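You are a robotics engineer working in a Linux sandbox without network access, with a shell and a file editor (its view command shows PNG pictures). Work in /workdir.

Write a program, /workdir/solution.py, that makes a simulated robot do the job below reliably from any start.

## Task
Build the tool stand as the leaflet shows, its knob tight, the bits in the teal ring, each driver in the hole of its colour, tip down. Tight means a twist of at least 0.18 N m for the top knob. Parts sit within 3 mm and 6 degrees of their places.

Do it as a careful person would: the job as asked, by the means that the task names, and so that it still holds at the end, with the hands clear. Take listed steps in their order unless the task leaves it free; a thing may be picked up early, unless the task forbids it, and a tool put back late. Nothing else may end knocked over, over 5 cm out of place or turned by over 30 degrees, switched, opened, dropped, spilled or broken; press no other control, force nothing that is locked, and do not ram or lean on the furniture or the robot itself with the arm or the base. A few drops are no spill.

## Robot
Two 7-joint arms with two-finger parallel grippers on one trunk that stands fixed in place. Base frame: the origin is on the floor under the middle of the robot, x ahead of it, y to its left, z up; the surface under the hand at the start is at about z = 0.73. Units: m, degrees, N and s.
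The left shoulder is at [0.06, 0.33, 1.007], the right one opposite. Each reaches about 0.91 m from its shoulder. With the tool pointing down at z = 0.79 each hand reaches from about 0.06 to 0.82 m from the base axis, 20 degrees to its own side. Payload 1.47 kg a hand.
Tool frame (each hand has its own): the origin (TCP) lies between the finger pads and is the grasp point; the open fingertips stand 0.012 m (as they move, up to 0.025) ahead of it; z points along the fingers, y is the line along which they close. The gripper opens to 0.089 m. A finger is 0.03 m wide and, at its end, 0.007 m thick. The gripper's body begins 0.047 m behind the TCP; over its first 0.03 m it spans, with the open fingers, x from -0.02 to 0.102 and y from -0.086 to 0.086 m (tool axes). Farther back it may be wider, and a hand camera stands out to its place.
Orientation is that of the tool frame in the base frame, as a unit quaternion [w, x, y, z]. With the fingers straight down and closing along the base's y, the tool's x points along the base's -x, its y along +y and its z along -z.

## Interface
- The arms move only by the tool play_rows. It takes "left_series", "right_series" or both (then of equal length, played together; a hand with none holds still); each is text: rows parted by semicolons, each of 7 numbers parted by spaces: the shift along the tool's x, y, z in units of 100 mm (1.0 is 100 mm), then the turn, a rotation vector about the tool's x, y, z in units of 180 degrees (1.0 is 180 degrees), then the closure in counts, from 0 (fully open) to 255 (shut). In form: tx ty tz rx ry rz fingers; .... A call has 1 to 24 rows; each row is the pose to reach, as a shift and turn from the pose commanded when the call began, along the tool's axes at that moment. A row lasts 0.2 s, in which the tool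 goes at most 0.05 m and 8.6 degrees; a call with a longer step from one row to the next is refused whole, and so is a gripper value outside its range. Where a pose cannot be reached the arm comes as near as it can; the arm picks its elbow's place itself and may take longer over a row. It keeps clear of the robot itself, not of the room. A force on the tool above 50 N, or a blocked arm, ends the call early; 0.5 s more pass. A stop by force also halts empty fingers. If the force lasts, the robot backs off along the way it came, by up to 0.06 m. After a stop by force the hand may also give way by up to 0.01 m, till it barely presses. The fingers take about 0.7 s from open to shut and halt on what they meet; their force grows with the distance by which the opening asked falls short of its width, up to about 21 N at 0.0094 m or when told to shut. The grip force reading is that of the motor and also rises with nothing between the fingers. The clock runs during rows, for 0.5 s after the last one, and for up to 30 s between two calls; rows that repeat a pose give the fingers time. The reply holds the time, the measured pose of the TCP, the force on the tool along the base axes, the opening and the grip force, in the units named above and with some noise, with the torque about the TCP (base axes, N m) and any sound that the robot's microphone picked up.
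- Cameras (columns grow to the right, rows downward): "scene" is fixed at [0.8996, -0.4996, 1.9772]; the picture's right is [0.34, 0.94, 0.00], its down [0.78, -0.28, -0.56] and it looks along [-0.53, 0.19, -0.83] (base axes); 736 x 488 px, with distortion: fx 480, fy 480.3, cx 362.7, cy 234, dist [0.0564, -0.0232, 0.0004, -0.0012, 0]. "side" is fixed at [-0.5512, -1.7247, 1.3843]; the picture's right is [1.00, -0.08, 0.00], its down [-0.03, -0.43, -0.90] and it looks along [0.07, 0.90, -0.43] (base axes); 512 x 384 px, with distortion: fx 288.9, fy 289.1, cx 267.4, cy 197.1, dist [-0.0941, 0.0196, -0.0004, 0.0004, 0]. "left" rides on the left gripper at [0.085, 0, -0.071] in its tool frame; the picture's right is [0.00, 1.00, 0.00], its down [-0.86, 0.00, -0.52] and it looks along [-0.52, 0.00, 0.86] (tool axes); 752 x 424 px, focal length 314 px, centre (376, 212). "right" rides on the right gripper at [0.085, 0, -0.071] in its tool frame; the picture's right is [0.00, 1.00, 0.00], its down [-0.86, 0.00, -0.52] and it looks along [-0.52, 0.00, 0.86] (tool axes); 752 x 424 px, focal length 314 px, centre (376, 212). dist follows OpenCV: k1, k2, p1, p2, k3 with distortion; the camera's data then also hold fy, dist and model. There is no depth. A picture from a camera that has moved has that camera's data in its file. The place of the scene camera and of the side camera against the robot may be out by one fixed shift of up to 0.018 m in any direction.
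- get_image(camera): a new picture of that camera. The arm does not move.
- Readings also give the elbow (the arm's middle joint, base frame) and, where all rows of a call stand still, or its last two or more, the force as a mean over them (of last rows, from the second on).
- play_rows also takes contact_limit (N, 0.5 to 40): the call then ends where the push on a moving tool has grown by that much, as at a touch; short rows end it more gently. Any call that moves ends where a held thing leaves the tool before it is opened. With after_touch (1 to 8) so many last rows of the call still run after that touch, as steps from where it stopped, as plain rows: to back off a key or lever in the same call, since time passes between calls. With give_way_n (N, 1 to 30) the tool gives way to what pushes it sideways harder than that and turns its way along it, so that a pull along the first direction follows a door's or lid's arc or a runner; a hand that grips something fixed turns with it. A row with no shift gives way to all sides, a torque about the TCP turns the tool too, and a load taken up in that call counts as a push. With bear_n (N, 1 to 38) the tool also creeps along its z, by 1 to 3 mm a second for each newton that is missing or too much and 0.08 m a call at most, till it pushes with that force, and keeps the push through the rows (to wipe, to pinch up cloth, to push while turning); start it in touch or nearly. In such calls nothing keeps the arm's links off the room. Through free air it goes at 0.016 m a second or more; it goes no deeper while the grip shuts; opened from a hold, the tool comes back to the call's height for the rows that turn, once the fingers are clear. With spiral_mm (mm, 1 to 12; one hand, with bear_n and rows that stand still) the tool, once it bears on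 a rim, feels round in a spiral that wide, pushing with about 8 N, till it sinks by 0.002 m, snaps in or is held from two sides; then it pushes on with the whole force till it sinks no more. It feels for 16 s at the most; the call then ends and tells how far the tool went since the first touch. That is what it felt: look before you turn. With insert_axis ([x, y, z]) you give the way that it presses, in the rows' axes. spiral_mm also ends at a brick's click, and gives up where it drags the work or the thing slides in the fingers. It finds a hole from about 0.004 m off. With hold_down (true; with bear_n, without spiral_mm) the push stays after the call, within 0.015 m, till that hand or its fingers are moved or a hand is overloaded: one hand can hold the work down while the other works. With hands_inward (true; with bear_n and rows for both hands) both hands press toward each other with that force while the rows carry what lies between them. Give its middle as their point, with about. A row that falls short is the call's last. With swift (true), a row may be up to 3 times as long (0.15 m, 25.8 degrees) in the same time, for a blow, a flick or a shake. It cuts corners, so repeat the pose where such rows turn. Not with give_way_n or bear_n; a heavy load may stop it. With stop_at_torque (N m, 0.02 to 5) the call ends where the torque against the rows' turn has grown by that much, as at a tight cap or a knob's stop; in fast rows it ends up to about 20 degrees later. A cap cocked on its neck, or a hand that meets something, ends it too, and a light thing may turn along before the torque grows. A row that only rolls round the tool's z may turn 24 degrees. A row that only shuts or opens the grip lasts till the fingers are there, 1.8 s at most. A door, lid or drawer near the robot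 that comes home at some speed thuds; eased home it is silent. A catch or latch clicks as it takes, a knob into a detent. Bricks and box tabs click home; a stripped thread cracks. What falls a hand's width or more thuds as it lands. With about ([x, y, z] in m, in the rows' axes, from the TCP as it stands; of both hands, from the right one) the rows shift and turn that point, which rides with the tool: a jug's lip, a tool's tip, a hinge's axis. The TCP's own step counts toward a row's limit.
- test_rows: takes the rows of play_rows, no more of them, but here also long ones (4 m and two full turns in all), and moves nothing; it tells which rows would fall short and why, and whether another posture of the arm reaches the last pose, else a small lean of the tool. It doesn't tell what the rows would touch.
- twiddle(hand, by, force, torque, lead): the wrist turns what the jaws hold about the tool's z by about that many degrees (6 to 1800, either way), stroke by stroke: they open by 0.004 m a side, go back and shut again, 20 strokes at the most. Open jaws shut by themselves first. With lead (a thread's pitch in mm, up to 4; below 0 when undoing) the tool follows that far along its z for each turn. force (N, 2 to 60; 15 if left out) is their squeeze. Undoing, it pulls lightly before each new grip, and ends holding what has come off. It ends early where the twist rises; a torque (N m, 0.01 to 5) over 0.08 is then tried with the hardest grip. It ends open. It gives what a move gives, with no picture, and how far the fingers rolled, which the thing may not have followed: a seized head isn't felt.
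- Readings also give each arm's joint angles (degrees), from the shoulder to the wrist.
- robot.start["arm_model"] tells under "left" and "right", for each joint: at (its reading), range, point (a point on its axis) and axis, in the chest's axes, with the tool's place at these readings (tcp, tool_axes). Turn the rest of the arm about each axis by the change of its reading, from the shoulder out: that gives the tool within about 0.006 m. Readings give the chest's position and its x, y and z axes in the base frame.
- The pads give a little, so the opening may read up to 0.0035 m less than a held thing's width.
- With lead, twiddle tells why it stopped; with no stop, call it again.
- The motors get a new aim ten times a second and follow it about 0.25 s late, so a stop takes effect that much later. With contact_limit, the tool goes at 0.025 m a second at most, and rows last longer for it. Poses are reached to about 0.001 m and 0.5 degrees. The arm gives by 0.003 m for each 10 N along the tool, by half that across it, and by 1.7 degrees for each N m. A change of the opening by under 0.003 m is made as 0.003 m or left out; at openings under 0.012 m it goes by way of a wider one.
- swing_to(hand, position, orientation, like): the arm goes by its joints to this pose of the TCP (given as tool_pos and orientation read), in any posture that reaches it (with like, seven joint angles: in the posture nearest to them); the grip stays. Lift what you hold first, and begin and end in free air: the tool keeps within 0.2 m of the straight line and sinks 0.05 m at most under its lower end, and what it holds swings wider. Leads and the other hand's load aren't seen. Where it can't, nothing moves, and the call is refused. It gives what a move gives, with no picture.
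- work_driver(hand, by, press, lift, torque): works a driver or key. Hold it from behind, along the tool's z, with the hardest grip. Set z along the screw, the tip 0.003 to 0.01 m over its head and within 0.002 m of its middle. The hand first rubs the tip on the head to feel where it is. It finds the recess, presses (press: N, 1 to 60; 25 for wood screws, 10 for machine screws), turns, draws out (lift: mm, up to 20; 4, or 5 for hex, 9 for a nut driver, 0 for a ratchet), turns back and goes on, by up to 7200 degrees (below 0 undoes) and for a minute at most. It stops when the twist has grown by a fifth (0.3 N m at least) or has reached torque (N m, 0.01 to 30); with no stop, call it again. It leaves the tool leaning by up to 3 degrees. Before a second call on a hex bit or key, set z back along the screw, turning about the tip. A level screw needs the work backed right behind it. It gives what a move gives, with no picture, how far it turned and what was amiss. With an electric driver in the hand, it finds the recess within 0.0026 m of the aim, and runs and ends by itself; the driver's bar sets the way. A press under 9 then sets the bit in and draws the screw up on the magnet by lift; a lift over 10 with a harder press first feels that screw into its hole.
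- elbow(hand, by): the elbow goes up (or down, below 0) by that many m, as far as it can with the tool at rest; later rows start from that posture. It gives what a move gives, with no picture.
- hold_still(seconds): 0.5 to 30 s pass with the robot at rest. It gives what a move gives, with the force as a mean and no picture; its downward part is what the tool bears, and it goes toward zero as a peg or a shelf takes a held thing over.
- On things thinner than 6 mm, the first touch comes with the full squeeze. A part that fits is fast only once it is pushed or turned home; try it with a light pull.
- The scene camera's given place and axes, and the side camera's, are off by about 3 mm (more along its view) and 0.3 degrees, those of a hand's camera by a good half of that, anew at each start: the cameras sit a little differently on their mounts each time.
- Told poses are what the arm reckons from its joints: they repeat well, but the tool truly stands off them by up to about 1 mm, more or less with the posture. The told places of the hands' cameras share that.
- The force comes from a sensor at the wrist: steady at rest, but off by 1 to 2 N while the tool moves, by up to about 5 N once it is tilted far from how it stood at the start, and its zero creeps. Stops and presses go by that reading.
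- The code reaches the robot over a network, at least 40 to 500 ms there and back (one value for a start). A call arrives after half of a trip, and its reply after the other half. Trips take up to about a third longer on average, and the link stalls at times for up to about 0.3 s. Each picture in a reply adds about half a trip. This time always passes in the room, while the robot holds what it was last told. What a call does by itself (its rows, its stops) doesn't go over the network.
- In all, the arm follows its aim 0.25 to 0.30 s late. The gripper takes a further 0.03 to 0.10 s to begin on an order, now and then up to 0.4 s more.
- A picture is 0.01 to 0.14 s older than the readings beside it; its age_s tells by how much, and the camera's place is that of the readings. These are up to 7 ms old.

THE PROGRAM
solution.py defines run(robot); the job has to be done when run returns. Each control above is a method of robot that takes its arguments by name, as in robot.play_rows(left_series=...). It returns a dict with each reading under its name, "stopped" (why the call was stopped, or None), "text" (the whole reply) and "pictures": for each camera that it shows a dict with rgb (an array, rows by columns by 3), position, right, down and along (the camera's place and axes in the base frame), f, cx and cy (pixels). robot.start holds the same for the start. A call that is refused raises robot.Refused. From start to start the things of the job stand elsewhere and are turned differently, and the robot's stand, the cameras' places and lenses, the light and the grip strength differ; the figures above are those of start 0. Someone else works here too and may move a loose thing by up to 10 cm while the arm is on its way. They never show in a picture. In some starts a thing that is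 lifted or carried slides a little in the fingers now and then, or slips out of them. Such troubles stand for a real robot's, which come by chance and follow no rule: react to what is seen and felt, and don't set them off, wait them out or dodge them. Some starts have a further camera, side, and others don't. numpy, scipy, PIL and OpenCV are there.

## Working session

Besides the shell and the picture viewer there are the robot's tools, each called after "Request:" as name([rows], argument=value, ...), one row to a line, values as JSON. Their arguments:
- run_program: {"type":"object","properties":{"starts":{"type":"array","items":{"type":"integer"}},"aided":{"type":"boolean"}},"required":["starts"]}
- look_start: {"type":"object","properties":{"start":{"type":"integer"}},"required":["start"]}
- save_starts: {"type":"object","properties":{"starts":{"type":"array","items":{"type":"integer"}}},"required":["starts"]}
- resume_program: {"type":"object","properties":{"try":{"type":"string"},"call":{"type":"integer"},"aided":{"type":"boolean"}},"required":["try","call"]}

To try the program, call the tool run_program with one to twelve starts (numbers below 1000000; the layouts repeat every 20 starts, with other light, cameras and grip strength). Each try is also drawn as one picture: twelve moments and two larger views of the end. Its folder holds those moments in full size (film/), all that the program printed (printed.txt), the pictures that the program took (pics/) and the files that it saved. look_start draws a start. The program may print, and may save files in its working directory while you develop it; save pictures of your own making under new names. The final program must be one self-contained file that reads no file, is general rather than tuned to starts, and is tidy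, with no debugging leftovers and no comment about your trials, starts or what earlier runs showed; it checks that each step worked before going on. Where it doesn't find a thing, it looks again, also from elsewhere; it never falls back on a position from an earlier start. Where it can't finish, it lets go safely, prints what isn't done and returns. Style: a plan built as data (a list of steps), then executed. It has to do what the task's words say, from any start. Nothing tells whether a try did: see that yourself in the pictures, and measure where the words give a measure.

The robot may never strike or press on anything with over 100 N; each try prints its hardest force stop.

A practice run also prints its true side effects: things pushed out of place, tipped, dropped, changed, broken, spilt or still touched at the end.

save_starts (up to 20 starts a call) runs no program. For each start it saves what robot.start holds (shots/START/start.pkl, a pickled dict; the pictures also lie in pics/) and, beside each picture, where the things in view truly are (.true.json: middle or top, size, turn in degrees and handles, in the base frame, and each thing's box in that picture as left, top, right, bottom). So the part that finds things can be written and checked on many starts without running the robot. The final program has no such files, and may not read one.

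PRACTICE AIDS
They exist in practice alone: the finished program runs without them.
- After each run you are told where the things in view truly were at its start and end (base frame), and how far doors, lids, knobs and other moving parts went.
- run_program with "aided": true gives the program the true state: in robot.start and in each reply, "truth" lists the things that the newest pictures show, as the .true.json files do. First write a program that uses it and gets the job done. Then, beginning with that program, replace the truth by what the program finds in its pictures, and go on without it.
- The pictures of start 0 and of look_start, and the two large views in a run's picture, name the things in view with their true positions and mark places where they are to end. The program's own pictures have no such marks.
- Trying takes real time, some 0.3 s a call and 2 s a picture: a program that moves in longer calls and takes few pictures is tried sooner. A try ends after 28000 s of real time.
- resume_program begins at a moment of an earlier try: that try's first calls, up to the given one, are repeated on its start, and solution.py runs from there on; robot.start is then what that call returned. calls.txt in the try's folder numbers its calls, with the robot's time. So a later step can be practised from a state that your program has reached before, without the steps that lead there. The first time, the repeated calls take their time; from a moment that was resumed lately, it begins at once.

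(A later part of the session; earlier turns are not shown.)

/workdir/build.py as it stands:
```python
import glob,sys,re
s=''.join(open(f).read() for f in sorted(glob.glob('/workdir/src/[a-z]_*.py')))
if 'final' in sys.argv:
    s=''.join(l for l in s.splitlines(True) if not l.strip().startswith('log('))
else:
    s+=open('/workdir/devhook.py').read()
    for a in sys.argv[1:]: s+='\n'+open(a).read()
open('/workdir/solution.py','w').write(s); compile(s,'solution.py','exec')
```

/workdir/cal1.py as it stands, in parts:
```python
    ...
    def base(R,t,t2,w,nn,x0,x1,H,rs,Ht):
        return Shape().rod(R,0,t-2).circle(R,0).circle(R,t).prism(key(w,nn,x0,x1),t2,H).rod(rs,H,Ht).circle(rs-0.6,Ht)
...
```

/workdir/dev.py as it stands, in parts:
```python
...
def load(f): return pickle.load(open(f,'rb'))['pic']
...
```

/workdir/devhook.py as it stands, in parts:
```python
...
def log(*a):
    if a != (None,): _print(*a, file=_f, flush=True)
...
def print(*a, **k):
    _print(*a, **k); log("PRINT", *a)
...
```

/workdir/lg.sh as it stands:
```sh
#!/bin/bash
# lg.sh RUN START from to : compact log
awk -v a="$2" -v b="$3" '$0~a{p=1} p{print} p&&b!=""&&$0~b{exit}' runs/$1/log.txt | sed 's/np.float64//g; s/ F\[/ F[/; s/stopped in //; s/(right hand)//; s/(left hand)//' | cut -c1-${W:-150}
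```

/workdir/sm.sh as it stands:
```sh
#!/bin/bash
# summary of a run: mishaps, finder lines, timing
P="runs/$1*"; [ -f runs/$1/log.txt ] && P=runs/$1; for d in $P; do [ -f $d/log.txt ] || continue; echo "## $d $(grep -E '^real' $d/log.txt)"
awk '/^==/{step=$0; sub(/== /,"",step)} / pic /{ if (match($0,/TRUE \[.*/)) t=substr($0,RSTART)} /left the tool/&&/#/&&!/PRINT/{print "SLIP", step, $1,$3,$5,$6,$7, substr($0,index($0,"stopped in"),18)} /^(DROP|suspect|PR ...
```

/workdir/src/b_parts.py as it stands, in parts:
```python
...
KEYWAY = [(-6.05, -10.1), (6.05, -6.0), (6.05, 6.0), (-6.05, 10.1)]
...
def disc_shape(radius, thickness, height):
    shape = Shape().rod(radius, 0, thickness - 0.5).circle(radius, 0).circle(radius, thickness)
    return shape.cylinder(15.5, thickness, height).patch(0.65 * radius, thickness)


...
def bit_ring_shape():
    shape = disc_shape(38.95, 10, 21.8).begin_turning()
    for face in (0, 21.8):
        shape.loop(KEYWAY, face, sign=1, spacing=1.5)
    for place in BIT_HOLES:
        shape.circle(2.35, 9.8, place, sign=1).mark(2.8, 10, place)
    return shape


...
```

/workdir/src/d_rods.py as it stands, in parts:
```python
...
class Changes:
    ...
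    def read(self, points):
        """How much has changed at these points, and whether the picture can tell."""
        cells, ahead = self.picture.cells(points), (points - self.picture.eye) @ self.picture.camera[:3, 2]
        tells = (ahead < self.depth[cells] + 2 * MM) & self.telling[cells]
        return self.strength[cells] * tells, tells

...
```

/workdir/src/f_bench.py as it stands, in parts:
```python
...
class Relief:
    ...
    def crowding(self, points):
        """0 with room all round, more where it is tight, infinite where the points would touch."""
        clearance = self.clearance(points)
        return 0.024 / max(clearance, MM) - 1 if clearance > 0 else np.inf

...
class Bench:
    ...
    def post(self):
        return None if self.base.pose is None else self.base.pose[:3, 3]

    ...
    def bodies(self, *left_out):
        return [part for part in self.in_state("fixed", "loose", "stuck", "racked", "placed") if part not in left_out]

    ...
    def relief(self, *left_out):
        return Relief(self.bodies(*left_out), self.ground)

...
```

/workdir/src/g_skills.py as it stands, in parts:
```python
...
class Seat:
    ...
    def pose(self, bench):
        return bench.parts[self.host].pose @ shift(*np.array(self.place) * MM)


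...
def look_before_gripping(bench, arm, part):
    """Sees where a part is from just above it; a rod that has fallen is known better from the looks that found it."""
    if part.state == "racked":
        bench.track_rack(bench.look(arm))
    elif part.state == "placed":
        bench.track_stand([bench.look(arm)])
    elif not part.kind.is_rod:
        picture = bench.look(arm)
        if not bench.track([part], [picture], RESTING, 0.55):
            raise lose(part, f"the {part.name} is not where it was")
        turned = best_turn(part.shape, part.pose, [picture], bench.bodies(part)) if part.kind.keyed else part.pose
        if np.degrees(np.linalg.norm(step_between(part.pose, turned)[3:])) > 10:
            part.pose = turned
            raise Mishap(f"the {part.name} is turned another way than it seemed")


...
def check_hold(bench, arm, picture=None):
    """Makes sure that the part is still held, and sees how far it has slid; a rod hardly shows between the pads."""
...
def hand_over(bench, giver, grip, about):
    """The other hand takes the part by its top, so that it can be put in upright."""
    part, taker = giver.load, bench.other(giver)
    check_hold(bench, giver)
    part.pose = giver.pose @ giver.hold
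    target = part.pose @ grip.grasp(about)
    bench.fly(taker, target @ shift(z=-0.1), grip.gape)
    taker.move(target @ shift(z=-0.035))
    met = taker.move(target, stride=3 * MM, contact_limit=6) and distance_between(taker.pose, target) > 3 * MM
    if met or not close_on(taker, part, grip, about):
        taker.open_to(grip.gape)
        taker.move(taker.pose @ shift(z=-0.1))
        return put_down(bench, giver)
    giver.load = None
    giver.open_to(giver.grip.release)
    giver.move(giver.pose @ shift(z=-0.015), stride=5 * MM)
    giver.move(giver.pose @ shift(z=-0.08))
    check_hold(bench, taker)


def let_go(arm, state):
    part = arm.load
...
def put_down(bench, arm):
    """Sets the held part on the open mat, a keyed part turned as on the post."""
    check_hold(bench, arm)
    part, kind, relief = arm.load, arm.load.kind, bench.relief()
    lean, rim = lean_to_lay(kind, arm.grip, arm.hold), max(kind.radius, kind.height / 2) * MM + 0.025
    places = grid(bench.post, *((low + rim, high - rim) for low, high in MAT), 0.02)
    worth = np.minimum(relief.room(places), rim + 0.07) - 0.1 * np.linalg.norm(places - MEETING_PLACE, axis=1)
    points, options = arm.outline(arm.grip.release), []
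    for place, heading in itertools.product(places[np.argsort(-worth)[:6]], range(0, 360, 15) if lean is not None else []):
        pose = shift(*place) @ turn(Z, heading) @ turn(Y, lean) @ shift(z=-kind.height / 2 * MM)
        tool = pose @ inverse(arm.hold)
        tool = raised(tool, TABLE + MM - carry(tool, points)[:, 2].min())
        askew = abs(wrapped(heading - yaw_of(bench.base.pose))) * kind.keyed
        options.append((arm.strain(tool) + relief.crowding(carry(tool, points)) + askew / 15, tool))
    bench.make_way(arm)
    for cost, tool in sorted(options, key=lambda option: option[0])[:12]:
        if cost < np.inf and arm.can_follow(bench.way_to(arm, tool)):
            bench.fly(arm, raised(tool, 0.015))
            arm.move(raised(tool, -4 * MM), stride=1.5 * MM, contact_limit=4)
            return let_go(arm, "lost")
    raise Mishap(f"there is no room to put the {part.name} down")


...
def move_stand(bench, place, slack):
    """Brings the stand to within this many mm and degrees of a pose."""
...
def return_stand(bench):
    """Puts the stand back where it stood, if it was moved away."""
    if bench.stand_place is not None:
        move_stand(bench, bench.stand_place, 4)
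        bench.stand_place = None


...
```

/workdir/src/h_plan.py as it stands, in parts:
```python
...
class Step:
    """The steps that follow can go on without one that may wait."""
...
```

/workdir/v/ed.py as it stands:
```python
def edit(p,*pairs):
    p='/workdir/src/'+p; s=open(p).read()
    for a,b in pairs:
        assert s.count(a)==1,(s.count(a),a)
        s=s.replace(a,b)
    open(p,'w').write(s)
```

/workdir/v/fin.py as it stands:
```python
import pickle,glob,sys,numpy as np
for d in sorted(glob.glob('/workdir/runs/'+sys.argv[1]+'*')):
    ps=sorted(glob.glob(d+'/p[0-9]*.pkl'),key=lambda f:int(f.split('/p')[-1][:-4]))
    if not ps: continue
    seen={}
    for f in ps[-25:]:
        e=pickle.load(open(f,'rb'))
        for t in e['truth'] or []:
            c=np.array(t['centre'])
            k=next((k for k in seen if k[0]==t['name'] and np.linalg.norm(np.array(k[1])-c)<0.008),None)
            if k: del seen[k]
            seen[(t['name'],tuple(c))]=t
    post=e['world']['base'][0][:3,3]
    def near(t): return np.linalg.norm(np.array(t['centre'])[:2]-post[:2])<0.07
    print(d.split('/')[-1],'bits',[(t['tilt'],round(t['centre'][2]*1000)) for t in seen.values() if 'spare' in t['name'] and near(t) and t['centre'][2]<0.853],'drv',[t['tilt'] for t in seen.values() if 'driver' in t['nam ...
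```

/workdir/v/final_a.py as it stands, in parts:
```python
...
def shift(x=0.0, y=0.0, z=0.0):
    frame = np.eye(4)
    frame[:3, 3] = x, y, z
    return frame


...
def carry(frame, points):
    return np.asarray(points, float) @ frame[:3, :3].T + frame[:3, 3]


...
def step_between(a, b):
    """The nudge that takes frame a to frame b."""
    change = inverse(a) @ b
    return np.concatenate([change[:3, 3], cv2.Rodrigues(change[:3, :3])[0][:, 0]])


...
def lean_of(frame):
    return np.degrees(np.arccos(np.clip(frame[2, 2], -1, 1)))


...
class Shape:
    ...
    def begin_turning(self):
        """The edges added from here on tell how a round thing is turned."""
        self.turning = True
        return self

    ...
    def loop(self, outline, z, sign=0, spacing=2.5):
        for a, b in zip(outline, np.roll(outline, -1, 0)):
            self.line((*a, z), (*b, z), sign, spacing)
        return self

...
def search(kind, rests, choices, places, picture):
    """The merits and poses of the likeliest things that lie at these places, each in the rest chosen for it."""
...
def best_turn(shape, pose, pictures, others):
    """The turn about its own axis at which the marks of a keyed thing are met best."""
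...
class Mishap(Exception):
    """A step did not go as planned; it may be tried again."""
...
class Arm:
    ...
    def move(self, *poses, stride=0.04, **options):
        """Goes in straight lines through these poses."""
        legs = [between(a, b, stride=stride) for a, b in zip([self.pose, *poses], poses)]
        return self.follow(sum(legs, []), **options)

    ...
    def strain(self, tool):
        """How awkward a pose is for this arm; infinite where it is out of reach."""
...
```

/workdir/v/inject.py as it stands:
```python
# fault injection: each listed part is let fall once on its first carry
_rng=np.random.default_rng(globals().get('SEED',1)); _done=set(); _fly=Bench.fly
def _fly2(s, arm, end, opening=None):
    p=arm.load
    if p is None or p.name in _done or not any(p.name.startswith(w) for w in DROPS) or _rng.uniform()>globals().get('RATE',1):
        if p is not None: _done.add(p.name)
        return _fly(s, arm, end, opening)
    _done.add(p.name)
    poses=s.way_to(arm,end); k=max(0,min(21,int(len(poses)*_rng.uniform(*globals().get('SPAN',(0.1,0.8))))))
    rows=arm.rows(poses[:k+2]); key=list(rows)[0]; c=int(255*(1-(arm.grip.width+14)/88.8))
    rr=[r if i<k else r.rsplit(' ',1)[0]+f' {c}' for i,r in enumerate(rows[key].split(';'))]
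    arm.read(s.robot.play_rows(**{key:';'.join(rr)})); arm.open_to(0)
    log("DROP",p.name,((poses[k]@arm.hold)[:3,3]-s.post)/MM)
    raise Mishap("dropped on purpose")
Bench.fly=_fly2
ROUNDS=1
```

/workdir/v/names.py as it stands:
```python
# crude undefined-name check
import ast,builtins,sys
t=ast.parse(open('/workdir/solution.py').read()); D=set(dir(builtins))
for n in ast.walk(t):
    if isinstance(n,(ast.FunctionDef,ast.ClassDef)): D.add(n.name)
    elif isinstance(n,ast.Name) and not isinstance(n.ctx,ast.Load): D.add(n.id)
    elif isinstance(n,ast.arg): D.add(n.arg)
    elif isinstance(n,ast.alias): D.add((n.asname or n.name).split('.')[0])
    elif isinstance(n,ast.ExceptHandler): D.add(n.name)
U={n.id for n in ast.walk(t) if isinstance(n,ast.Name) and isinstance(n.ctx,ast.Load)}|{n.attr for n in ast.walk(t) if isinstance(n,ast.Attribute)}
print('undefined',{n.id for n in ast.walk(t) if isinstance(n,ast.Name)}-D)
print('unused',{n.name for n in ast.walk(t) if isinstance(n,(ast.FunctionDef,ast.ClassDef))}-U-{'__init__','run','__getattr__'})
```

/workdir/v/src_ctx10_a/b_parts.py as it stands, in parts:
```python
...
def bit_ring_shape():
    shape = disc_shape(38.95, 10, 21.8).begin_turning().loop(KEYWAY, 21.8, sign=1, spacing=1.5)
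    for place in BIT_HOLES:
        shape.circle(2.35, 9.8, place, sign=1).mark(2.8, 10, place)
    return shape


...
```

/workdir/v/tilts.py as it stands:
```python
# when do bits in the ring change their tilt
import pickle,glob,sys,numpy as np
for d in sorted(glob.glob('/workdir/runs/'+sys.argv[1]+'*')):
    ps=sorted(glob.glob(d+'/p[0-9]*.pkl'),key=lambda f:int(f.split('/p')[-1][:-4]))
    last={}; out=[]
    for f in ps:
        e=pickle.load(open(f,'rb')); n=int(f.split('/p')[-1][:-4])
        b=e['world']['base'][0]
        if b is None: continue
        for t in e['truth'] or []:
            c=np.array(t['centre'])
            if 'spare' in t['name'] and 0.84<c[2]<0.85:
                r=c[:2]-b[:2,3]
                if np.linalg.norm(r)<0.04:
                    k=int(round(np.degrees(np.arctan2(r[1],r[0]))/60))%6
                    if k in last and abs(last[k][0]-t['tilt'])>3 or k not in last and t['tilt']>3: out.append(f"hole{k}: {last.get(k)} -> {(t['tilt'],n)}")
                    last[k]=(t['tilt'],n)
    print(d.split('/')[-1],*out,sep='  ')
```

```bash
cd /workdir && python3 - <<'E'
exec(open('v/ed.py').read())
edit('b_parts.py',("    shape = disc_shape(38.95, 10, 21.8).begin_turning()\n    for face in (0, 21.8):\n        shape.loop(KEYWAY, face, sign=1, spacing=1.5)\n","    shape = disc_shape(38.95, 10, 21.8).begin_turning().loop(KEYWAY, 21.8, sign=1, spacing=1.5)\n"))
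edit('g_skills.py',
("""        turned = best_turn(part.shape, part.pose, [picture], bench.bodies(part)) if part.kind.keyed else part.pose
        if np.degrees(np.linalg.norm(step_between(part.pose, turned)[3:])) > 10:
            part.pose = turned
            raise Mishap(f"the {part.name} is turned another way than it seemed")
""","""        if part.kind.keyed and lean_of(part.pose) < 90:
            turned = best_turn(part.shape, part.pose, [picture], bench.bodies(part))
            if np.degrees(np.linalg.norm(step_between(part.pose, turned)[3:])) > 10:
                part.pose = turned
                raise Mishap(f"the {part.name} is turned another way than it seemed")
"""),
('''    """The other hand takes the part by its top, so that it can be put in upright."""''','''    """The other hand takes the part by its top. A keyed part is then put down, where it shows how it is turned."""'''),
("""    giver.move(giver.pose @ shift(z=-0.08))
    check_hold(bench, taker)
""","""    giver.move(giver.pose @ shift(z=-0.08))
    if part.kind.keyed:
        return put_down(bench, taker)
    check_hold(bench, taker)
"""),
('''    """Sets the held part on the open mat, a keyed part turned as on the post."""''','''    """Sets the held part on the open mat: a keyed part turned as on the post, a lying part otherwise than it lay."""'''),
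("""        options.append((arm.strain(tool) + relief.crowding(carry(tool, points)) + askew / 15, tool))""",
"""        alike = max(0, pose[:3, 2] @ part.pose[:3, 2])
        options.append((arm.strain(tool) + relief.crowding(carry(tool, points)) + askew / 15 + 4 * alike, tool))"""))
E
grep -n "^==\|state s" runs/035_start78/log.txt | tail -4; grep -n -A3 "DROP" runs/035_start78/log.txt | cut -c1-100;  grep -n -A3 "DROP" runs/035_start82/log.txt | cut -c1-100;  grep -n "state s" runs/035_start82/log.txt | tail -1
```

```text
132:== read the colours of the holes
133:   state s079
137:== put the teal ring on the post
138:   state s081
176:DROP teal ring [-27.19 -36.53 139.48]
177-PRINT put the teal ring on the post: dropped on purpose
178-back out [0. 0. 4.]
179-   #110 t195 play5 l [0.43, -0.0048, 0.946] o0.0 F[-0.2, 0.1, 0.2] J[27, 7, 15, 113, -2, 60, -51
157:DROP teal ring [-38.17 -59.69 119.51]
158-PRINT put the teal ring on the post: dropped on purpose
159-back out [0. 0. 4.]
160-   #102 t226 play5 r [0.5169, -0.0783, 0.9465] o0.0 F[0.1, 0.1, -0.3] J[23, 11, 6, 107, -1, 62, 
135:   state s084
```

```bash
cd /workdir && cat > v/x.py <<'E'
STATE='035_start82/s084.pkl'; OFFSET=102
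import time as _t; DROPS=("bit",); SPAN=(0.1,1.0); RATE=0.5; SEED=int(_t.time()*1000)%100000
def prep(bench, step):
    p=bench.parts['teal ring']; p.state='lost'; p.pose=shift(0.50,-0.10,0.85)
def wander(bench, step):
    home=bench.base.pose
    move_stand(bench, shift(-0.04,0.1)@home, 15); bench.stand_place=home; return_stand(bench)
PLAN=[Step("prep",prep)]+PLAN[5:15]+[Step("wander",wander)]+PLAN[15:16]
E
python3 build.py v/x.py v/inject.py && python3 v/names.py
```

```text
undefined set()
unused set()
```

Request:
resume_program(try="035_start82", call=102, aided=true)

```text
start 82: the program ran to its end; ended at 2223 s after 752 calls; force stops 0; side effects: none; picture: runs/036_start82/film.png
truly, at the start (base frame, m): well disc middle [0.384, 0.147, 0.744], turned 127.0 degrees; spacer tube middle [0.444, -0.12, 0.745], turned -10.0 degrees; colour disc middle [0.59, 0.169, 0.741], turned -78.0 degrees; bit ring middle [0.403, -0.257, 0.741], turned -132.0 degrees; precision driver middle [0.614, -0.227, 0.795], turned -90.0 degrees; precision driver middle [0.576, -0.263, 0.795], turned -90.0 degrees; precision driver middle [0.614, -0.299, 0.795], turned -90.0 degrees; precision driver middle [0.576, -0.191, 0.795], turned -90.0 degrees; precision driver middle [0.576, -0.299, 0.795], turned -90.0 degrees; precision driver middle [0.614, -0.263, 0.795], turned -90.0 degrees; precision driver middle [0.576, -0.227, 0.795], turned -90.0 degrees; precision driver middle [0.614, -0.191, 0.795], turned -90.0 degrees; spare bit middle [0.498, -0.183, 0.748], turned -90.0 degrees; spare bit middle [0.498, -0.208, 0.748], turned -90.0 degrees; spare bit middle [0.498, -0.233, 0.748], turned -90.0 degrees; spare bit middle [0.498, -0.258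, 0.748], turned -90.0 degrees
truly, at the end (base frame, m): well disc middle [0.539, -0.037, 0.762], turned -93.0 degrees; spacer tube middle [0.541, -0.036, 0.791], turned -82.0 degrees; colour disc middle [0.54, -0.037, 0.817], turned -92.0 degrees; bit ring middle [0.54, -0.037, 0.839], turned -92.0 degrees; precision driver middle [0.614, -0.227, 0.795], turned -90.0 degrees; precision driver middle [0.576, -0.263, 0.795], turned -90.0 degrees; precision driver middle [0.614, -0.299, 0.795], turned -90.0 degrees; precision driver middle [0.576, -0.191, 0.795], turned -90.0 degrees; precision driver middle [0.576, -0.299, 0.795], turned -90.0 degrees; precision driver middle [0.614, -0.263, 0.795], turned -90.0 degrees; precision driver middle [0.576, -0.227, 0.795], turned -90.0 degrees; precision driver middle [0.614, -0.191, 0.795], turned -90.0 degrees; spare bit middle [0.628, -0.16, 0.732], turned 144.0 degrees; spare bit middle [0.571, -0.038, 0.846], turned 151.0 degrees; spare bit middle [0.526, -0.01, 0.846], turned 1.0 degrees; spare bit middle [0.553, -0.203, 0.736], turned -175.0 degrees
put the teal ring on the post: the left arm stopped on its way: out of reach
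put bit 6 in the teal ring: dropped on purpose
put bit 6 in the teal ring: there is no room to grip the bit 6
put bit 6 in the teal ring: there is no room to grip the bit 6
put bit 6 in the teal ring: there is no room to grip the bit 6
put bit 6 in the teal ring: there is no room to grip the bit 6
put bit 6 in the teal ring: there is no room to grip the bit 6
put bit 4 in the teal ring: dropped on purpose
put bit 4 in the teal ring: the left arm stopped on its way: stopped in row 10 (left hand): the held thing left the tool; the commanded pose is now the measured one
put bit 3 in the teal ring: dropped on purpose
put bit 3 in the teal ring: there is no room to grip the bit 3
put bit 3 in the teal ring: there is no room to grip the bit 3
put bit 3 in the teal ring: there is no room to grip the bit 3
put bit 3 in the teal ring: there is no room to grip the bit 3
put bit 3 in the teal ring: there is no room to grip the bit 3
put bit 1 in the teal ring: the right arm stopped on its way: stopped in row 1 (right hand): the held thing left the tool; the commanded pose is now the measured one
not done: put bit 6 in the teal ring
not done: put bit 3 in the teal ring
```

```bash
cd /workdir; W=150 ./sm.sh 036 | grep -v "dropped on purpose"; python3 v/tilts.py 036; python3 v/fin.py 036;  W=170 ./lg.sh 036_start82 "== wander" "== see" | grep -v "fit \[\| pic \|o0.088" | sed 's/J\[[^]]*\]//'
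```

```text
## runs/036_start82 real 1731 cpu 462
suspect 0.9 [ 446.33 -178.97 739.42] [-0.02 0.02 -1. ]
found 0.9 (array([ 446.27, -178.44, 739.8 ]), array([ 0.01, -0. , -1. ])) TRUE [0.445, -0.179, 0.741] tilt 180
!! the left arm slip
suspect 0.92 [441.58 146.19 738.74] [-0.01 0. 1. ]
found 0.76 (array([440.51, 146.74, 741. ]), array([-0., -0., 1.])) TRUE [0.44, 0.147, 0.741] tilt 0
DROP bit 6 [ 10.7 9.85 152.88]
found -3.6 (array([544.16, -4.29, 838.73]), array([-0.98, 0.17, 0. ])) TRUE [0.628, -0.16, 0.732] tilt 90 yaw 144.0
suspect 2.11 [ 630. -159. 732.] [0.43 0.9 0.03]
found 10.86 (array([ 629.35, -159.3 , 732.1 ]), array([0.5 , 0.87, 0. ])) TRUE [0.628, -0.16, 0.732] tilt 90 yaw 144.0
stand moved [ 1.22 -2.37 0.23] -0.40751375792665145
!! there is no room to grip the bit 6
found 9.26 (array([ 628.4, -160.8, 732.1]), array([0.57, 0.82, 0. ])) TRUE [0.628, -0.16, 0.732] tilt 90 yaw 144.0
!! there is no room to grip the bit 6
found 9.34 (array([ 628.54, -160.43, 732.1 ]), array([0.57, 0.82, 0. ])) TRUE [0.628, -0.16, 0.732] tilt 90 yaw 144.0
!! there is no room to grip the bit 6
found 6.04 (array([ 628.68, -160.66, 732.1 ]), array([0.5 , 0.87, 0. ])) TRUE [0.628, -0.16, 0.732] tilt 90 yaw 144.0
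!! there is no room to grip the bit 6
found 6.73 (array([ 628.33, -160.96, 732.1 ]), array([0.57, 0.82, 0. ])) TRUE [0.628, -0.16, 0.732] tilt 90 yaw 144.0
!! there is no room to grip the bit 6
stand moved [0.44 1.82 0.4 ] -0.4895095895804298
DROP bit 4 [-14.39 27.09 152.9 ]
found -3.66 (array([538.58, -24.07, 853.73]), array([-0.98, 0.17, 0. ])) TRUE [0.395, 0.016, 0.732] tilt 90 yaw -41.0
suspect 1.85 [396. 17. 731.] [ 0.78 0.62 -0.07]
found 12.44 (array([395.02, 17.41, 732.1 ]), array([-0.64, -0.77, 0. ])) TRUE [0.395, 0.016, 0.732] tilt 90 yaw -41.0
SLIP put bit 4 in the teal ring #476 play12 [0.3791, 0.0082, 0.9323] stopped in row 10 
!! the left arm slip
suspect 2.13 [366. 24. 731.] [0.68 0.73 0.01]
found 14.44 (array([365.49, 26.46, 732.1 ]), array([0.57, 0.82, 0. ])) TRUE [0.365, 0.026, 0.732] tilt 90 yaw -36.0
DROP bit 3 [ -31.54 -165.84 73.25]
suspect 1.86 [ 554. -199. 736.] [-0.2 0.98 0.05]
found 12.64 (array([ 553.58, -201.41, 735.87]), array([ 0.09, -1. , 0. ])) TRUE [0.553, -0.203, 0.736] tilt 90 yaw -175.0
!! there is no room to grip the bit 3
found 16.94 (array([ 553.25, -201.32, 735.87]), array([ 0.09, -1. , 0. ])) TRUE [0.553, -0.203, 0.736] tilt 90 yaw -175.0
!! there is no room to grip the bit 3
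found 12.48 (array([ 553.52, -201.22, 735.87]), array([ 0.09, -1. , 0. ])) TRUE [0.553, -0.203, 0.736] tilt 90 yaw -175.0
!! there is no room to grip the bit 3
found 12.29 (array([ 553.19, -201.13, 735.87]), array([ 0.09, -1. , 0. ])) TRUE [0.553, -0.203, 0.736] tilt 90 yaw -175.0
!! there is no room to grip the bit 3
found 11.51 (array([ 552.86, -201.63, 735.87]), array([ 0.09, -1. , 0. ])) TRUE [0.553, -0.203, 0.736] tilt 90 yaw -175.0
!! there is no room to grip the bit 3
SLIP put bit 1 in the teal ring #703 play12 [0.496, -0.3164, 0.8006] stopped in row 1 (
!! the right arm slip
found 7.23 (array([ 498.22, -306.35, 747.13]), array([-0.03, 0.1 , 0.99])) TRUE [0.498, -0.307, 0.748] tilt 0 yaw -75.0
stand moved [ 3.04 -5.87 0.15] 0.055637052301568346
stand moved [-0.25 0.57 0.42] -0.23342004165651975
!! put bit 6 in the teal ring
!! put bit 3 in the teal ring
INSPECT 3 14 11 18
036_start82
036_start82 bits [(0, 846), (0, 846)] drv []
== wander
   state s744
   #745 t2010 play17 r [0.2972, -0.4189, 1.0404] o0.0129 F[0.2, 0.2, -0.7]  
   #746 t2012 swin1 r [0.3001, -0.4196, 1.0405] o0.0129 F[0.1, 0.6, -0.5]  
   #752 t2024 play3 l [0.5406, -0.0376, 0.9064] o0.0336 F[0.7, -0.6, 0.3]  
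   #753 t2027 play9 l [0.5405, -0.0382, 0.8799] o0.0336 F[0.2, -0.7, 0.2]  
   #754 t2028 play2 l [0.5403, -0.038, 0.8799] o0.0265 F[0.8, -0.6, 0.2]  
   #755 t2030 play6 l [0.5399, -0.0377, 0.8799] o0.0265 F[0.1, 0.3, -14.5]  
   #756 t2035 play18 l [0.502, 0.0591, 0.8809] o0.0265 F[1.6, -4.7, -9.1]  
   #757 t2037 play2 l [0.5024, 0.0583, 0.8804] o0.0345 F[0.6, -0.4, 0.2]  
   #758 t2039 play5 l [0.501, 0.0615, 0.9269] o0.0345 F[0.5, -0.7, -0.3]  
stand moved [ 3.04 -5.87  0.15] 0.055637052301568346
   #768 t2056 play4 l [0.5036, 0.057, 0.9056] o0.0345 F[0.6, -0.9, 0.2]  
   #769 t2058 play9 l [0.5034, 0.057, 0.8811] o0.0345 F[0.5, -0.8, 0.3]  
   #770 t2060 play2 l [0.5037, 0.0571, 0.8811] o0.0265 F[-0.2, 1.9, 1.8]  
   #771 t2062 play6 l [0.5022, 0.0576, 0.8811] o0.0265 F[3.7, -0.4, -10.6]  
   #772 t2066 play18 l [0.5409, -0.0371, 0.8816] o0.0265 F[-1.9, 3.2, -9.9]  
   #773 t2069 play2 l [0.541, -0.037, 0.8819] o0.0345 F[0.7, -0.6, 0.1]  
   #774 t2070 play5 l [0.5412, -0.038, 0.9309] o0.0345 F[0.4, -0.6, 0.2]  
stand moved [-0.25  0.57  0.42] -0.23342004165651975
== see that the bits stand in the teal ring
```

```bash
cd /workdir && cat > v/slips.py <<'E'
import re,glob,numpy as np,pickle
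for f in sorted(glob.glob('runs/0[123]*/log.txt')):
    L=open(f).read().split('\n'); step=''; rack=post=None
    ps=sorted(glob.glob(f[:-7]+'p[0-9]*.pkl'))
    for i,l in enumerate(L):
        if l.startswith('=='): step=l
        if 'left the tool' in l and l.lstrip().startswith('#') and 'bit' in step and not any('DROP' in x for x in L[i:i+3]):
            n=int(l.split()[0][1:]); pos=np.array(eval(re.search(r'\[[^]]*\]',l).group(0)))
            later=[p for p in ps if int(p[-7:-4])>n]
            land=None
            for p in later[:14]:
                e=pickle.load(open(p,'rb')); W=e['world']; post=W['base'][0][:3,3]; rack=W['rack'][0][:3,3]
                known=[v[0][:3,3]+[0,0,.014] for k,v in W.items() if k.startswith('bit') and v[1] in('racked','placed') and k not in step]
                for t in e['truth'] or []:
                    if 'spare' in t['name'] and min([np.linalg.norm(k-t['centre']) for k in known]+[1])>.008: land=t
                if land: break
            if post is not None: print(f[5:-8],step[7:12],l.split()[2],re.search(r'row \d+',l).group(0),'at rack',((pos-rack)*1000).round(), 'land' ,land and (((land['centre']-rack)*1000).round().tolist(),land['tilt'],'r%d'%(1000*np.linalg.norm((land['centre']-post)[:2]))))
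E
python3 v/slips.py; ls runs | grep -c "^02[6-9]\|^03[12]"
```

```text
012_start0 bit 5 play15 row 11 at rack [ 61. 167. 165.] land ([44.0, 139.0, 15.0], 0, 'r66')
012_start2 bit 3 play23 row 8 at rack [ 17.  47. 108.] land ([-5.0, 29.0, 14.0], 90, 'r182')
012_start4 bit 5 play15 row 11 at rack [ 56. 158. 154.] land ([34.0, 119.0, 14.0], 0, 'r87')
017_start6 bit 3 play3 row 3 at rack [ 21. 242. 164.] land ([57.0, 176.0, 116.0], 13, 'r33')
018_start11 bit 3 play20 row 7 at rack [13. 45. 92.] land ([26.0, 14.0, 7.0], 90, 'r192')
018_start11 bit 1 play3 row 3 at rack [-14. -62.  60.] land ([-1.0, -61.0, 19.0], 0, 'r270')
018_start12 bit 4 play11 row 4 at rack [  5. 103.  99.] land ([-7.0, 5.0, 14.0], 90, 'r207')
018_start14 bit 4 play11 row 4 at rack [ 3. 89. 93.] land ([-0.0, 12.0, 18.0], 0, 'r198')
023_start17 bit 1 play12 row 5 at rack [  5.  -8. 108.] land None
023_start2 bit 1 play5 row 1 at rack [ -2. -71.  60.] land ([2.0, -60.0, 19.0], 14, 'r268')
023_start4 bit 5 play16 row 5 at rack [13. 84. 94.] land ([27.0, 63.0, 6.0], 90, 'r143')
023_start6 bit 3 play24 row 6 at rack [ 7. 30. 79.] land ([8.0, 16.0, 15.0], 90, 'r191')
025_start28 bit 6 play3 row 3 at rack [-4. 71. 60.] land ([-1.0, 63.0, 20.0], 0, 'r148')
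025_start39 bit 3 play2 row 2 at rack [-6. -2. 59.] land ([0.0, -12.0, 19.0], 0, 'r220')
026_start11 bit 3 play20 row 17 at rack [ 52. 144. 155.] land ([61.0, 124.0, 3.0], 90, 'r84')
026_start11 bit 2 play17 row 13 at rack [ -2. 167. 194.] land ([6.0, 119.0, 14.0], 0, 'r94')
026_start13 bit 6 play11 row 6 at rack [ 26. 149. 154.] land ([15.0, 100.0, 15.0], 0, 'r108')
026_start7 bit 6 play13 row 5 at rack [ 13. 124. 124.] land ([19.0, 80.0, 2.0], 90, 'r125')
026_start7 bit 3 play5 row 1 at rack [-6. -1. 64.] land ([-2.0, -10.0, 18.0], 12, 'r217')
028_start44 bit 5 play2 row 2 at rack [-7. 49. 59.] land ([1.0, 40.0, 19.0], 0, 'r169')
028_start44 bit 5 play24 row 16 at rack [-135.  141.  132.] land ([-125.0, 143.0, 3.0], 90, 'r177')
028_start44 bit 4 play12 row 4 at rack [ 3. 95. 94.] land ([-2.0, 25.0, 15.0], 90, 'r185')
028_start47 bit 6 play5 row 1 at rack [-7. 74. 64.] land ([-3.0, 64.0, 18.0], 10, 'r149')
028_start47 bit 5 play3 row 3 at rack [ 40. 121.  55.] land ([40.0, 135.0, 14.0], 0, 'r69')
028_start51 bit 4 play2 row 2 at rack [ 5. 97. 29.] land ([24.0, 108.0, 3.0], 90, 'r99')
029_start60 bit 6 play11 row 4 at rack [ 15. 115. 113.] land ([57.0, 231.0, 117.0], 0, 'r31')
029_start61 bit 1 play11 row 11 at rack [ 15. 174. 171.] land ([27.0, 128.0, 2.0], 90, 'r78')
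029_start64 bit 6 play13 row 6 at rack [ 21. 142. 146.] land ([21.0, 106.0, 2.0], 90, 'r101')
032_start74 bit 5 play16 row 4 at rack [12. 80. 92.] land ([10.0, 38.0, 15.0], 90, 'r168')
032_start76 bit 4 play2 row 2 at rack [-2. 21. 59.] land ([1.0, 11.0, 19.0], 0, 'r198')
036_start82 bit 4 play12 row 10 at rack [-119.  253.  203.] land ([130.0, 85.0, 3.0], 90, 'r151')
036_start82 bit 1 play12 row 1 at rack [ -2. -72.  71.] land ([-0.0, -62.0, 19.0], 0, 'r273')
36
```

```bash
cd /workdir && ls && wc -l src/*.py && cat build.py && awk 'length>130 {print FILENAME": "FNR": "length}' src/*.py
```

```text
ML3.npy
build.py
cal1.py
cal2.py
dev.py
devhook.py
fl.sh
lg.sh
lib0.py
mont.py
o1
o2
pics
runs
shots
sm.sh
solution.py
src
start0
t1.py
t_cal.py
t_cal2.py
t_det.py
tools.py
v
x1.py
x2.py
x3.py
   231 src/a_geometry.py
   283 src/b_parts.py
   280 src/c_vision.py
   223 src/d_rods.py
   152 src/e_arm.py
   617 src/f_bench.py
   578 src/g_skills.py
   239 src/h_plan.py
  2603 total
import glob,sys,re
s=''.join(open(f).read() for f in sorted(glob.glob('/workdir/src/[a-z]_*.py')))
if 'final' in sys.argv:
    s=''.join(l for l in s.splitlines(True) if not l.strip().startswith('log('))
else:
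    s+=open('/workdir/devhook.py').read()
    for a in sys.argv[1:]: s+='\n'+open(a).read()
open('/workdir/solution.py','w').write(s); compile(s,'solution.py','exec')
src/c_vision.py: 202: 147
src/f_bench.py: 16: 134
src/f_bench.py: 331: 135
src/f_bench.py: 362: 133
src/f_bench.py: 366: 133
src/f_bench.py: 410: 132
src/f_bench.py: 543: 148
src/f_bench.py: 544: 137
src/f_bench.py: 594: 133
src/g_skills.py: 124: 140
src/g_skills.py: 293: 131
src/g_skills.py: 410: 133
```

```bash
cd /workdir && cat src/h_plan.py && cat v/x.py && cat v/inject.py
```

```text
# ---------------------------------------------------------------- the steps

def survey(bench, step):
    if bench.base.pose is None or bench.rack.pose is None:
        find_fixtures(bench)
    find_leaflet(bench)
    find_loose(bench)


def is_in_place(bench, part, seat):
    """Finds the part if it is lost; it may have fallen into its seat."""
    if part.state in ("lost", "stuck"):
        find_again(bench, part)
        if part.is_at(seat.pose(bench)):
            part.pose, part.state = seat.pose(bench), "placed"
    return part.state == "placed"


def stack(bench, step):
    part = bench.parts[step.part]
    if not is_in_place(bench, part, step.seat):
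        check_placed(bench, insert(bench, part, step.seat, "placed"), part, step.seat)


def screw_on(bench, step):
    """The knob meets its thread some way above its seat, and is tight only if it has run all the way down."""
    part, seat = bench.parts[step.part], step.seat
    arm, home = bring(bench, part, seat)
    if lower(arm, home, seat.depth) > KNOB_THREAD + 1.3:
        feel_round(arm, 3)
    check_hold(bench, arm)
    if abs(gap_over(arm, home) - KNOB_THREAD) > 3:
        raise withdraw(bench, arm, home, seat, "did not meet its thread")
    tight = any(gap_over(arm, home) > -4 and twist(bench, arm, 900, KNOB_TORQUE) for _ in range(6))
    if not tight or gap_over(arm, home) > seat.slack:
        unscrew(bench, arm)
        raise withdraw(bench, arm, home, seat, "did not come tight on its seat")
    let_go(arm, "placed")
    part.pose = seat.pose(bench)
    bench.track_stand([bench.look(arm)])


def read_hole_colours(bench, step):
    disc = bench.parts["colour disc"]
    rings = [carry(disc.pose, np.c_[polar(8.1, np.arange(0, 360, 15)) + hole, np.full(24, 6)] * MM) for hole in DRIVER_HOLES]
    place = disc.pose[:3, 3]
    bench.hole_colours = bench.read_colours([lambda picture, ring=ring: ring for ring in rings],
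                                            bench.views_of(place, 0.12, bench.nearest_arms(place)))


def handle_spots(driver, picture):
    """Points of a driver's handle that face the camera."""
    axis = carry(driver.pose, np.outer(np.arange(66, 108, 2), Z) * MM)
    return axis + 4.6 * MM * unit((picture.eye - axis) * (1, 1, 0))


def read_driver_colours(bench, step):
    drivers = [part for part in bench.parts.values() if part.kind is DRIVER]

    def pictures():
        place = np.mean([driver.pose[:3, 3] for driver in drivers], 0) + 0.08 * Z
        for picture in bench.views_of(place - 0.05 * X, 0.12, bench.nearest_arms(place), (15, 50, 100)):
            bench.track_rack(picture)
            yield picture

    for driver, name in zip(drivers, bench.read_colours([partial(handle_spots, driver) for driver in drivers], pictures())):
        driver.colour = name


def note_bench(bench, step):
    record_bench(bench, step.part)


def part_for(bench, step):
    """A step names its part, or else the hole whose colour the part has."""
    if step.part in bench.parts:
        return bench.parts[step.part]
    return next(part for part in bench.parts.values() if part.colour == bench.hole_colours[step.part])


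def fit_bit(bench, step):
    bit = part_for(bench, step)
    if not is_in_place(bench, bit, step.seat):
        insert_bit(bench, bit, step.seat)
    if bit.may_lean:
        true_up(bench, bit)
    return_stand(bench)


def fit_driver(bench, step):
    """A driver is put in the stand only straight from the rack, which sets it true in the fingers."""
    driver = part_for(bench, step)
    if not is_in_place(bench, driver, step.seat):
        if driver.state != "racked":
            insert(bench, driver, Seat("rack", tuple(driver.slot[:3, 3] / MM), 48, 20), "racked")
        insert(bench, driver, step.seat, "placed")
        if not is_in_place(bench, driver, step.seat):
            raise Mishap(f"the {driver.name} did not go home")
    return_stand(bench)


def look_over(bench, kind):
    """The rods of this kind that were put in the stand, and pictures of them from several sides."""
    rods = [part for part in bench.in_state("placed") if part.kind is kind]
    tops = np.array([carry(rod.pose, 0.7 * kind.height * MM * Z) + 5 * MM * way for rod in rods for way in (X, -X, Y, -Y)])
    views = bench.choose_views(tops, [tops.mean(0)], 4, bench.airspace(), bench.bodies()) if rods else []
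    pictures = list(bench.visit(views).values())
    bench.track_stand(pictures)
    log("INSPECT", [picture.number for picture in pictures])
    return rods, pictures


def inspect_bits(bench, step):
    """A bit that is not clearly seen upright in its hole is felt for."""
    bits, pictures = look_over(bench, BIT)
    for bit in bits:
        found = likeliest_bit([BitSpotter(picture, bench.bodies(bit)) for picture in pictures], bits_in_holes([bit.pose], 4))
        log("   ", bit.name, round(found.support))
        if found.support < 2 or bit.may_lean:
            true_up(bench, bit)


def inspect_drivers(bench, step):
    """A driver that is not seen in its hole counts as lost, so that its step is done again."""
    drivers, pictures = look_over(bench, DRIVER)
    for driver in drivers:
        found = likeliest_driver([driver.pose], pictures, bench.bodies(driver), slides=(0, 5))
        log("   ", driver.name, round(found.support), ((carry(found.pose, 61 * MM * Z) - driver.middle) / MM).round(1).tolist())
        if found.support < -1 or not driver.is_at(found.pose):
            driver.state = "lost"


# ---------------------------------------------------------------- the plan

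TRIES, ROUNDS = 6, 3


@dataclass(frozen=True, eq=False)
class Step:
    """The steps that follow can go on without one that may wait."""
    text: str
    action: callable
    part: object = None
    seat: Seat = None
    may_wait: bool = False


def on_post(height):
    return Seat("base", (0, 0, BASE_TOP + height), STUD_TOP - BASE_TOP - height)


PLAN = [
    Step("find the parts", survey),
    Step("put the well disc on the post", stack, "well disc", on_post(0)),
    Step("put the spacer tube on the post", stack, "spacer tube", on_post(28)),
    Step("put the colour disc on the post", stack, "colour disc", on_post(58)),
    Step("read the colours of the holes", read_hole_colours),
    Step("put the teal ring on the post", stack, "teal ring", on_post(80)),
    Step("screw the knob tight", screw_on, "knob", Seat("teal ring", (0, 0, 22), 8)),
    Step("read the colours of the drivers", read_driver_colours),
    Step("note how the bench looks before the bits", note_bench, BIT),
    *[Step(f"put bit {6 - k} in the teal ring", fit_bit, f"bit {6 - k}",
           Seat("teal ring", (*BIT_HOLES[hole], BIT_SEAT), 6), may_wait=True)
      for k, hole in enumerate((1, 0, 2, 5, 3, 4))],
    Step("see that the bits stand in the teal ring", inspect_bits, may_wait=True),
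    Step("note how the bench looks before the drivers", note_bench, DRIVER),
    *[Step(f"put the matching driver in hole {hole + 1}", fit_driver, hole,
           Seat("colour disc", (*DRIVER_HOLES[hole], DRIVER_SEAT), 60), may_wait=True)
      for hole in (1, 2, 0, 3, 7, 4, 6, 5)],
    Step("see that the drivers stand in their holes", inspect_drivers, may_wait=True),
]


def recover(bench):
    """Notes what has left a hand, and takes empty hands up from the work."""
    for arm in bench.arms:
        if arm.load is not None and not arm.still_holds:
            part, arm.load = arm.load, None
            part.pose, part.state = arm.pose @ arm.hold, "lost"
        if arm.load is None and not bench.resting(arm):
            bench.back_out(arm)
            arm.move(raised(arm.pose, 0.04), stride=0.01)


def tidy_up(bench):
    """Puts down what is still held, where no room is found for it on whatever is below, and puts the stand back."""
    for arm in bench.arms:
        try:
            if arm.load is not None:
                put_down(bench, arm)
        except Mishap:
            arm.move(raised(arm.pose, TABLE - arm.pose[2, 3]), stride=4 * MM, contact_limit=4)
            let_go(arm, "lost")
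    try:
        return_stand(bench)
    except Mishap as mishap:
        print(mishap)
        recover(bench)


def attempt(bench, step):
    log("==", step.text)
    log(dump(bench))
    for _ in range(TRIES):
        try:
            step.action(bench, step)
            return True
        except (Mishap, ValueError, bench.robot.Refused) as mishap:
            print(f"{step.text}: {mishap}")
            recover(bench)
    tidy_up(bench)
    return False


def next_step(steps, failures):
    """The first of these steps; if that may wait, the one of its sort that has failed least."""
    alike = itertools.takewhile(lambda step: step.action is steps[0].action, steps)
    return min(alike, key=lambda step: failures[step] * step.may_wait)


def run(robot):
    def undone():
        return [step for step in PLAN if step not in done or step.seat and part_for(bench, step).state != "placed"]

    bench, done, failures = Bench(robot), set(), Counter()
    while steps := [step for step in undone() if failures[step] < ROUNDS or not step.may_wait]:
        step = next_step(steps, failures)
        if failures[step] == ROUNDS:
            break
        if attempt(bench, step):
            done.add(step)
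        else:
            failures[step] += 1
    for arm in bench.arms:
        bench.rest(arm)
    for step in undone():
        print("not done:", step.text)
STATE='035_start82/s084.pkl'; OFFSET=102
import time as _t; DROPS=("bit",); SPAN=(0.1,1.0); RATE=0.5; SEED=int(_t.time()*1000)%100000
def prep(bench, step):
    p=bench.parts['teal ring']; p.state='lost'; p.pose=shift(0.50,-0.10,0.85)
def wander(bench, step):
    home=bench.base.pose
    move_stand(bench, shift(-0.04,0.1)@home, 15); bench.stand_place=home; return_stand(bench)
PLAN=[Step("prep",prep)]+PLAN[5:15]+[Step("wander",wander)]+PLAN[15:16]
# fault injection: each listed part is let fall once on its first carry
_rng=np.random.default_rng(globals().get('SEED',1)); _done=set(); _fly=Bench.fly
def _fly2(s, arm, end, opening=None):
    p=arm.load
    if p is None or p.name in _done or not any(p.name.startswith(w) for w in DROPS) or _rng.uniform()>globals().get('RATE',1):
        if p is not None: _done.add(p.name)
        return _fly(s, arm, end, opening)
    _done.add(p.name)
    poses=s.way_to(arm,end); k=max(0,min(21,int(len(poses)*_rng.uniform(*globals().get('SPAN',(0.1,0.8))))))
    rows=arm.rows(poses[:k+2]); key=list(rows)[0]; c=int(255*(1-(arm.grip.width+14)/88.8))
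    rr=[r if i<k else r.rsplit(' ',1)[0]+f' {c}' for i,r in enumerate(rows[key].split(';'))]
    arm.read(s.robot.play_rows(**{key:';'.join(rr)})); arm.open_to(0)
    log("DROP",p.name,((poses[k]@arm.hold)[:3,3]-s.post)/MM)
    raise Mishap("dropped on purpose")
Bench.fly=_fly2
ROUNDS=1
```

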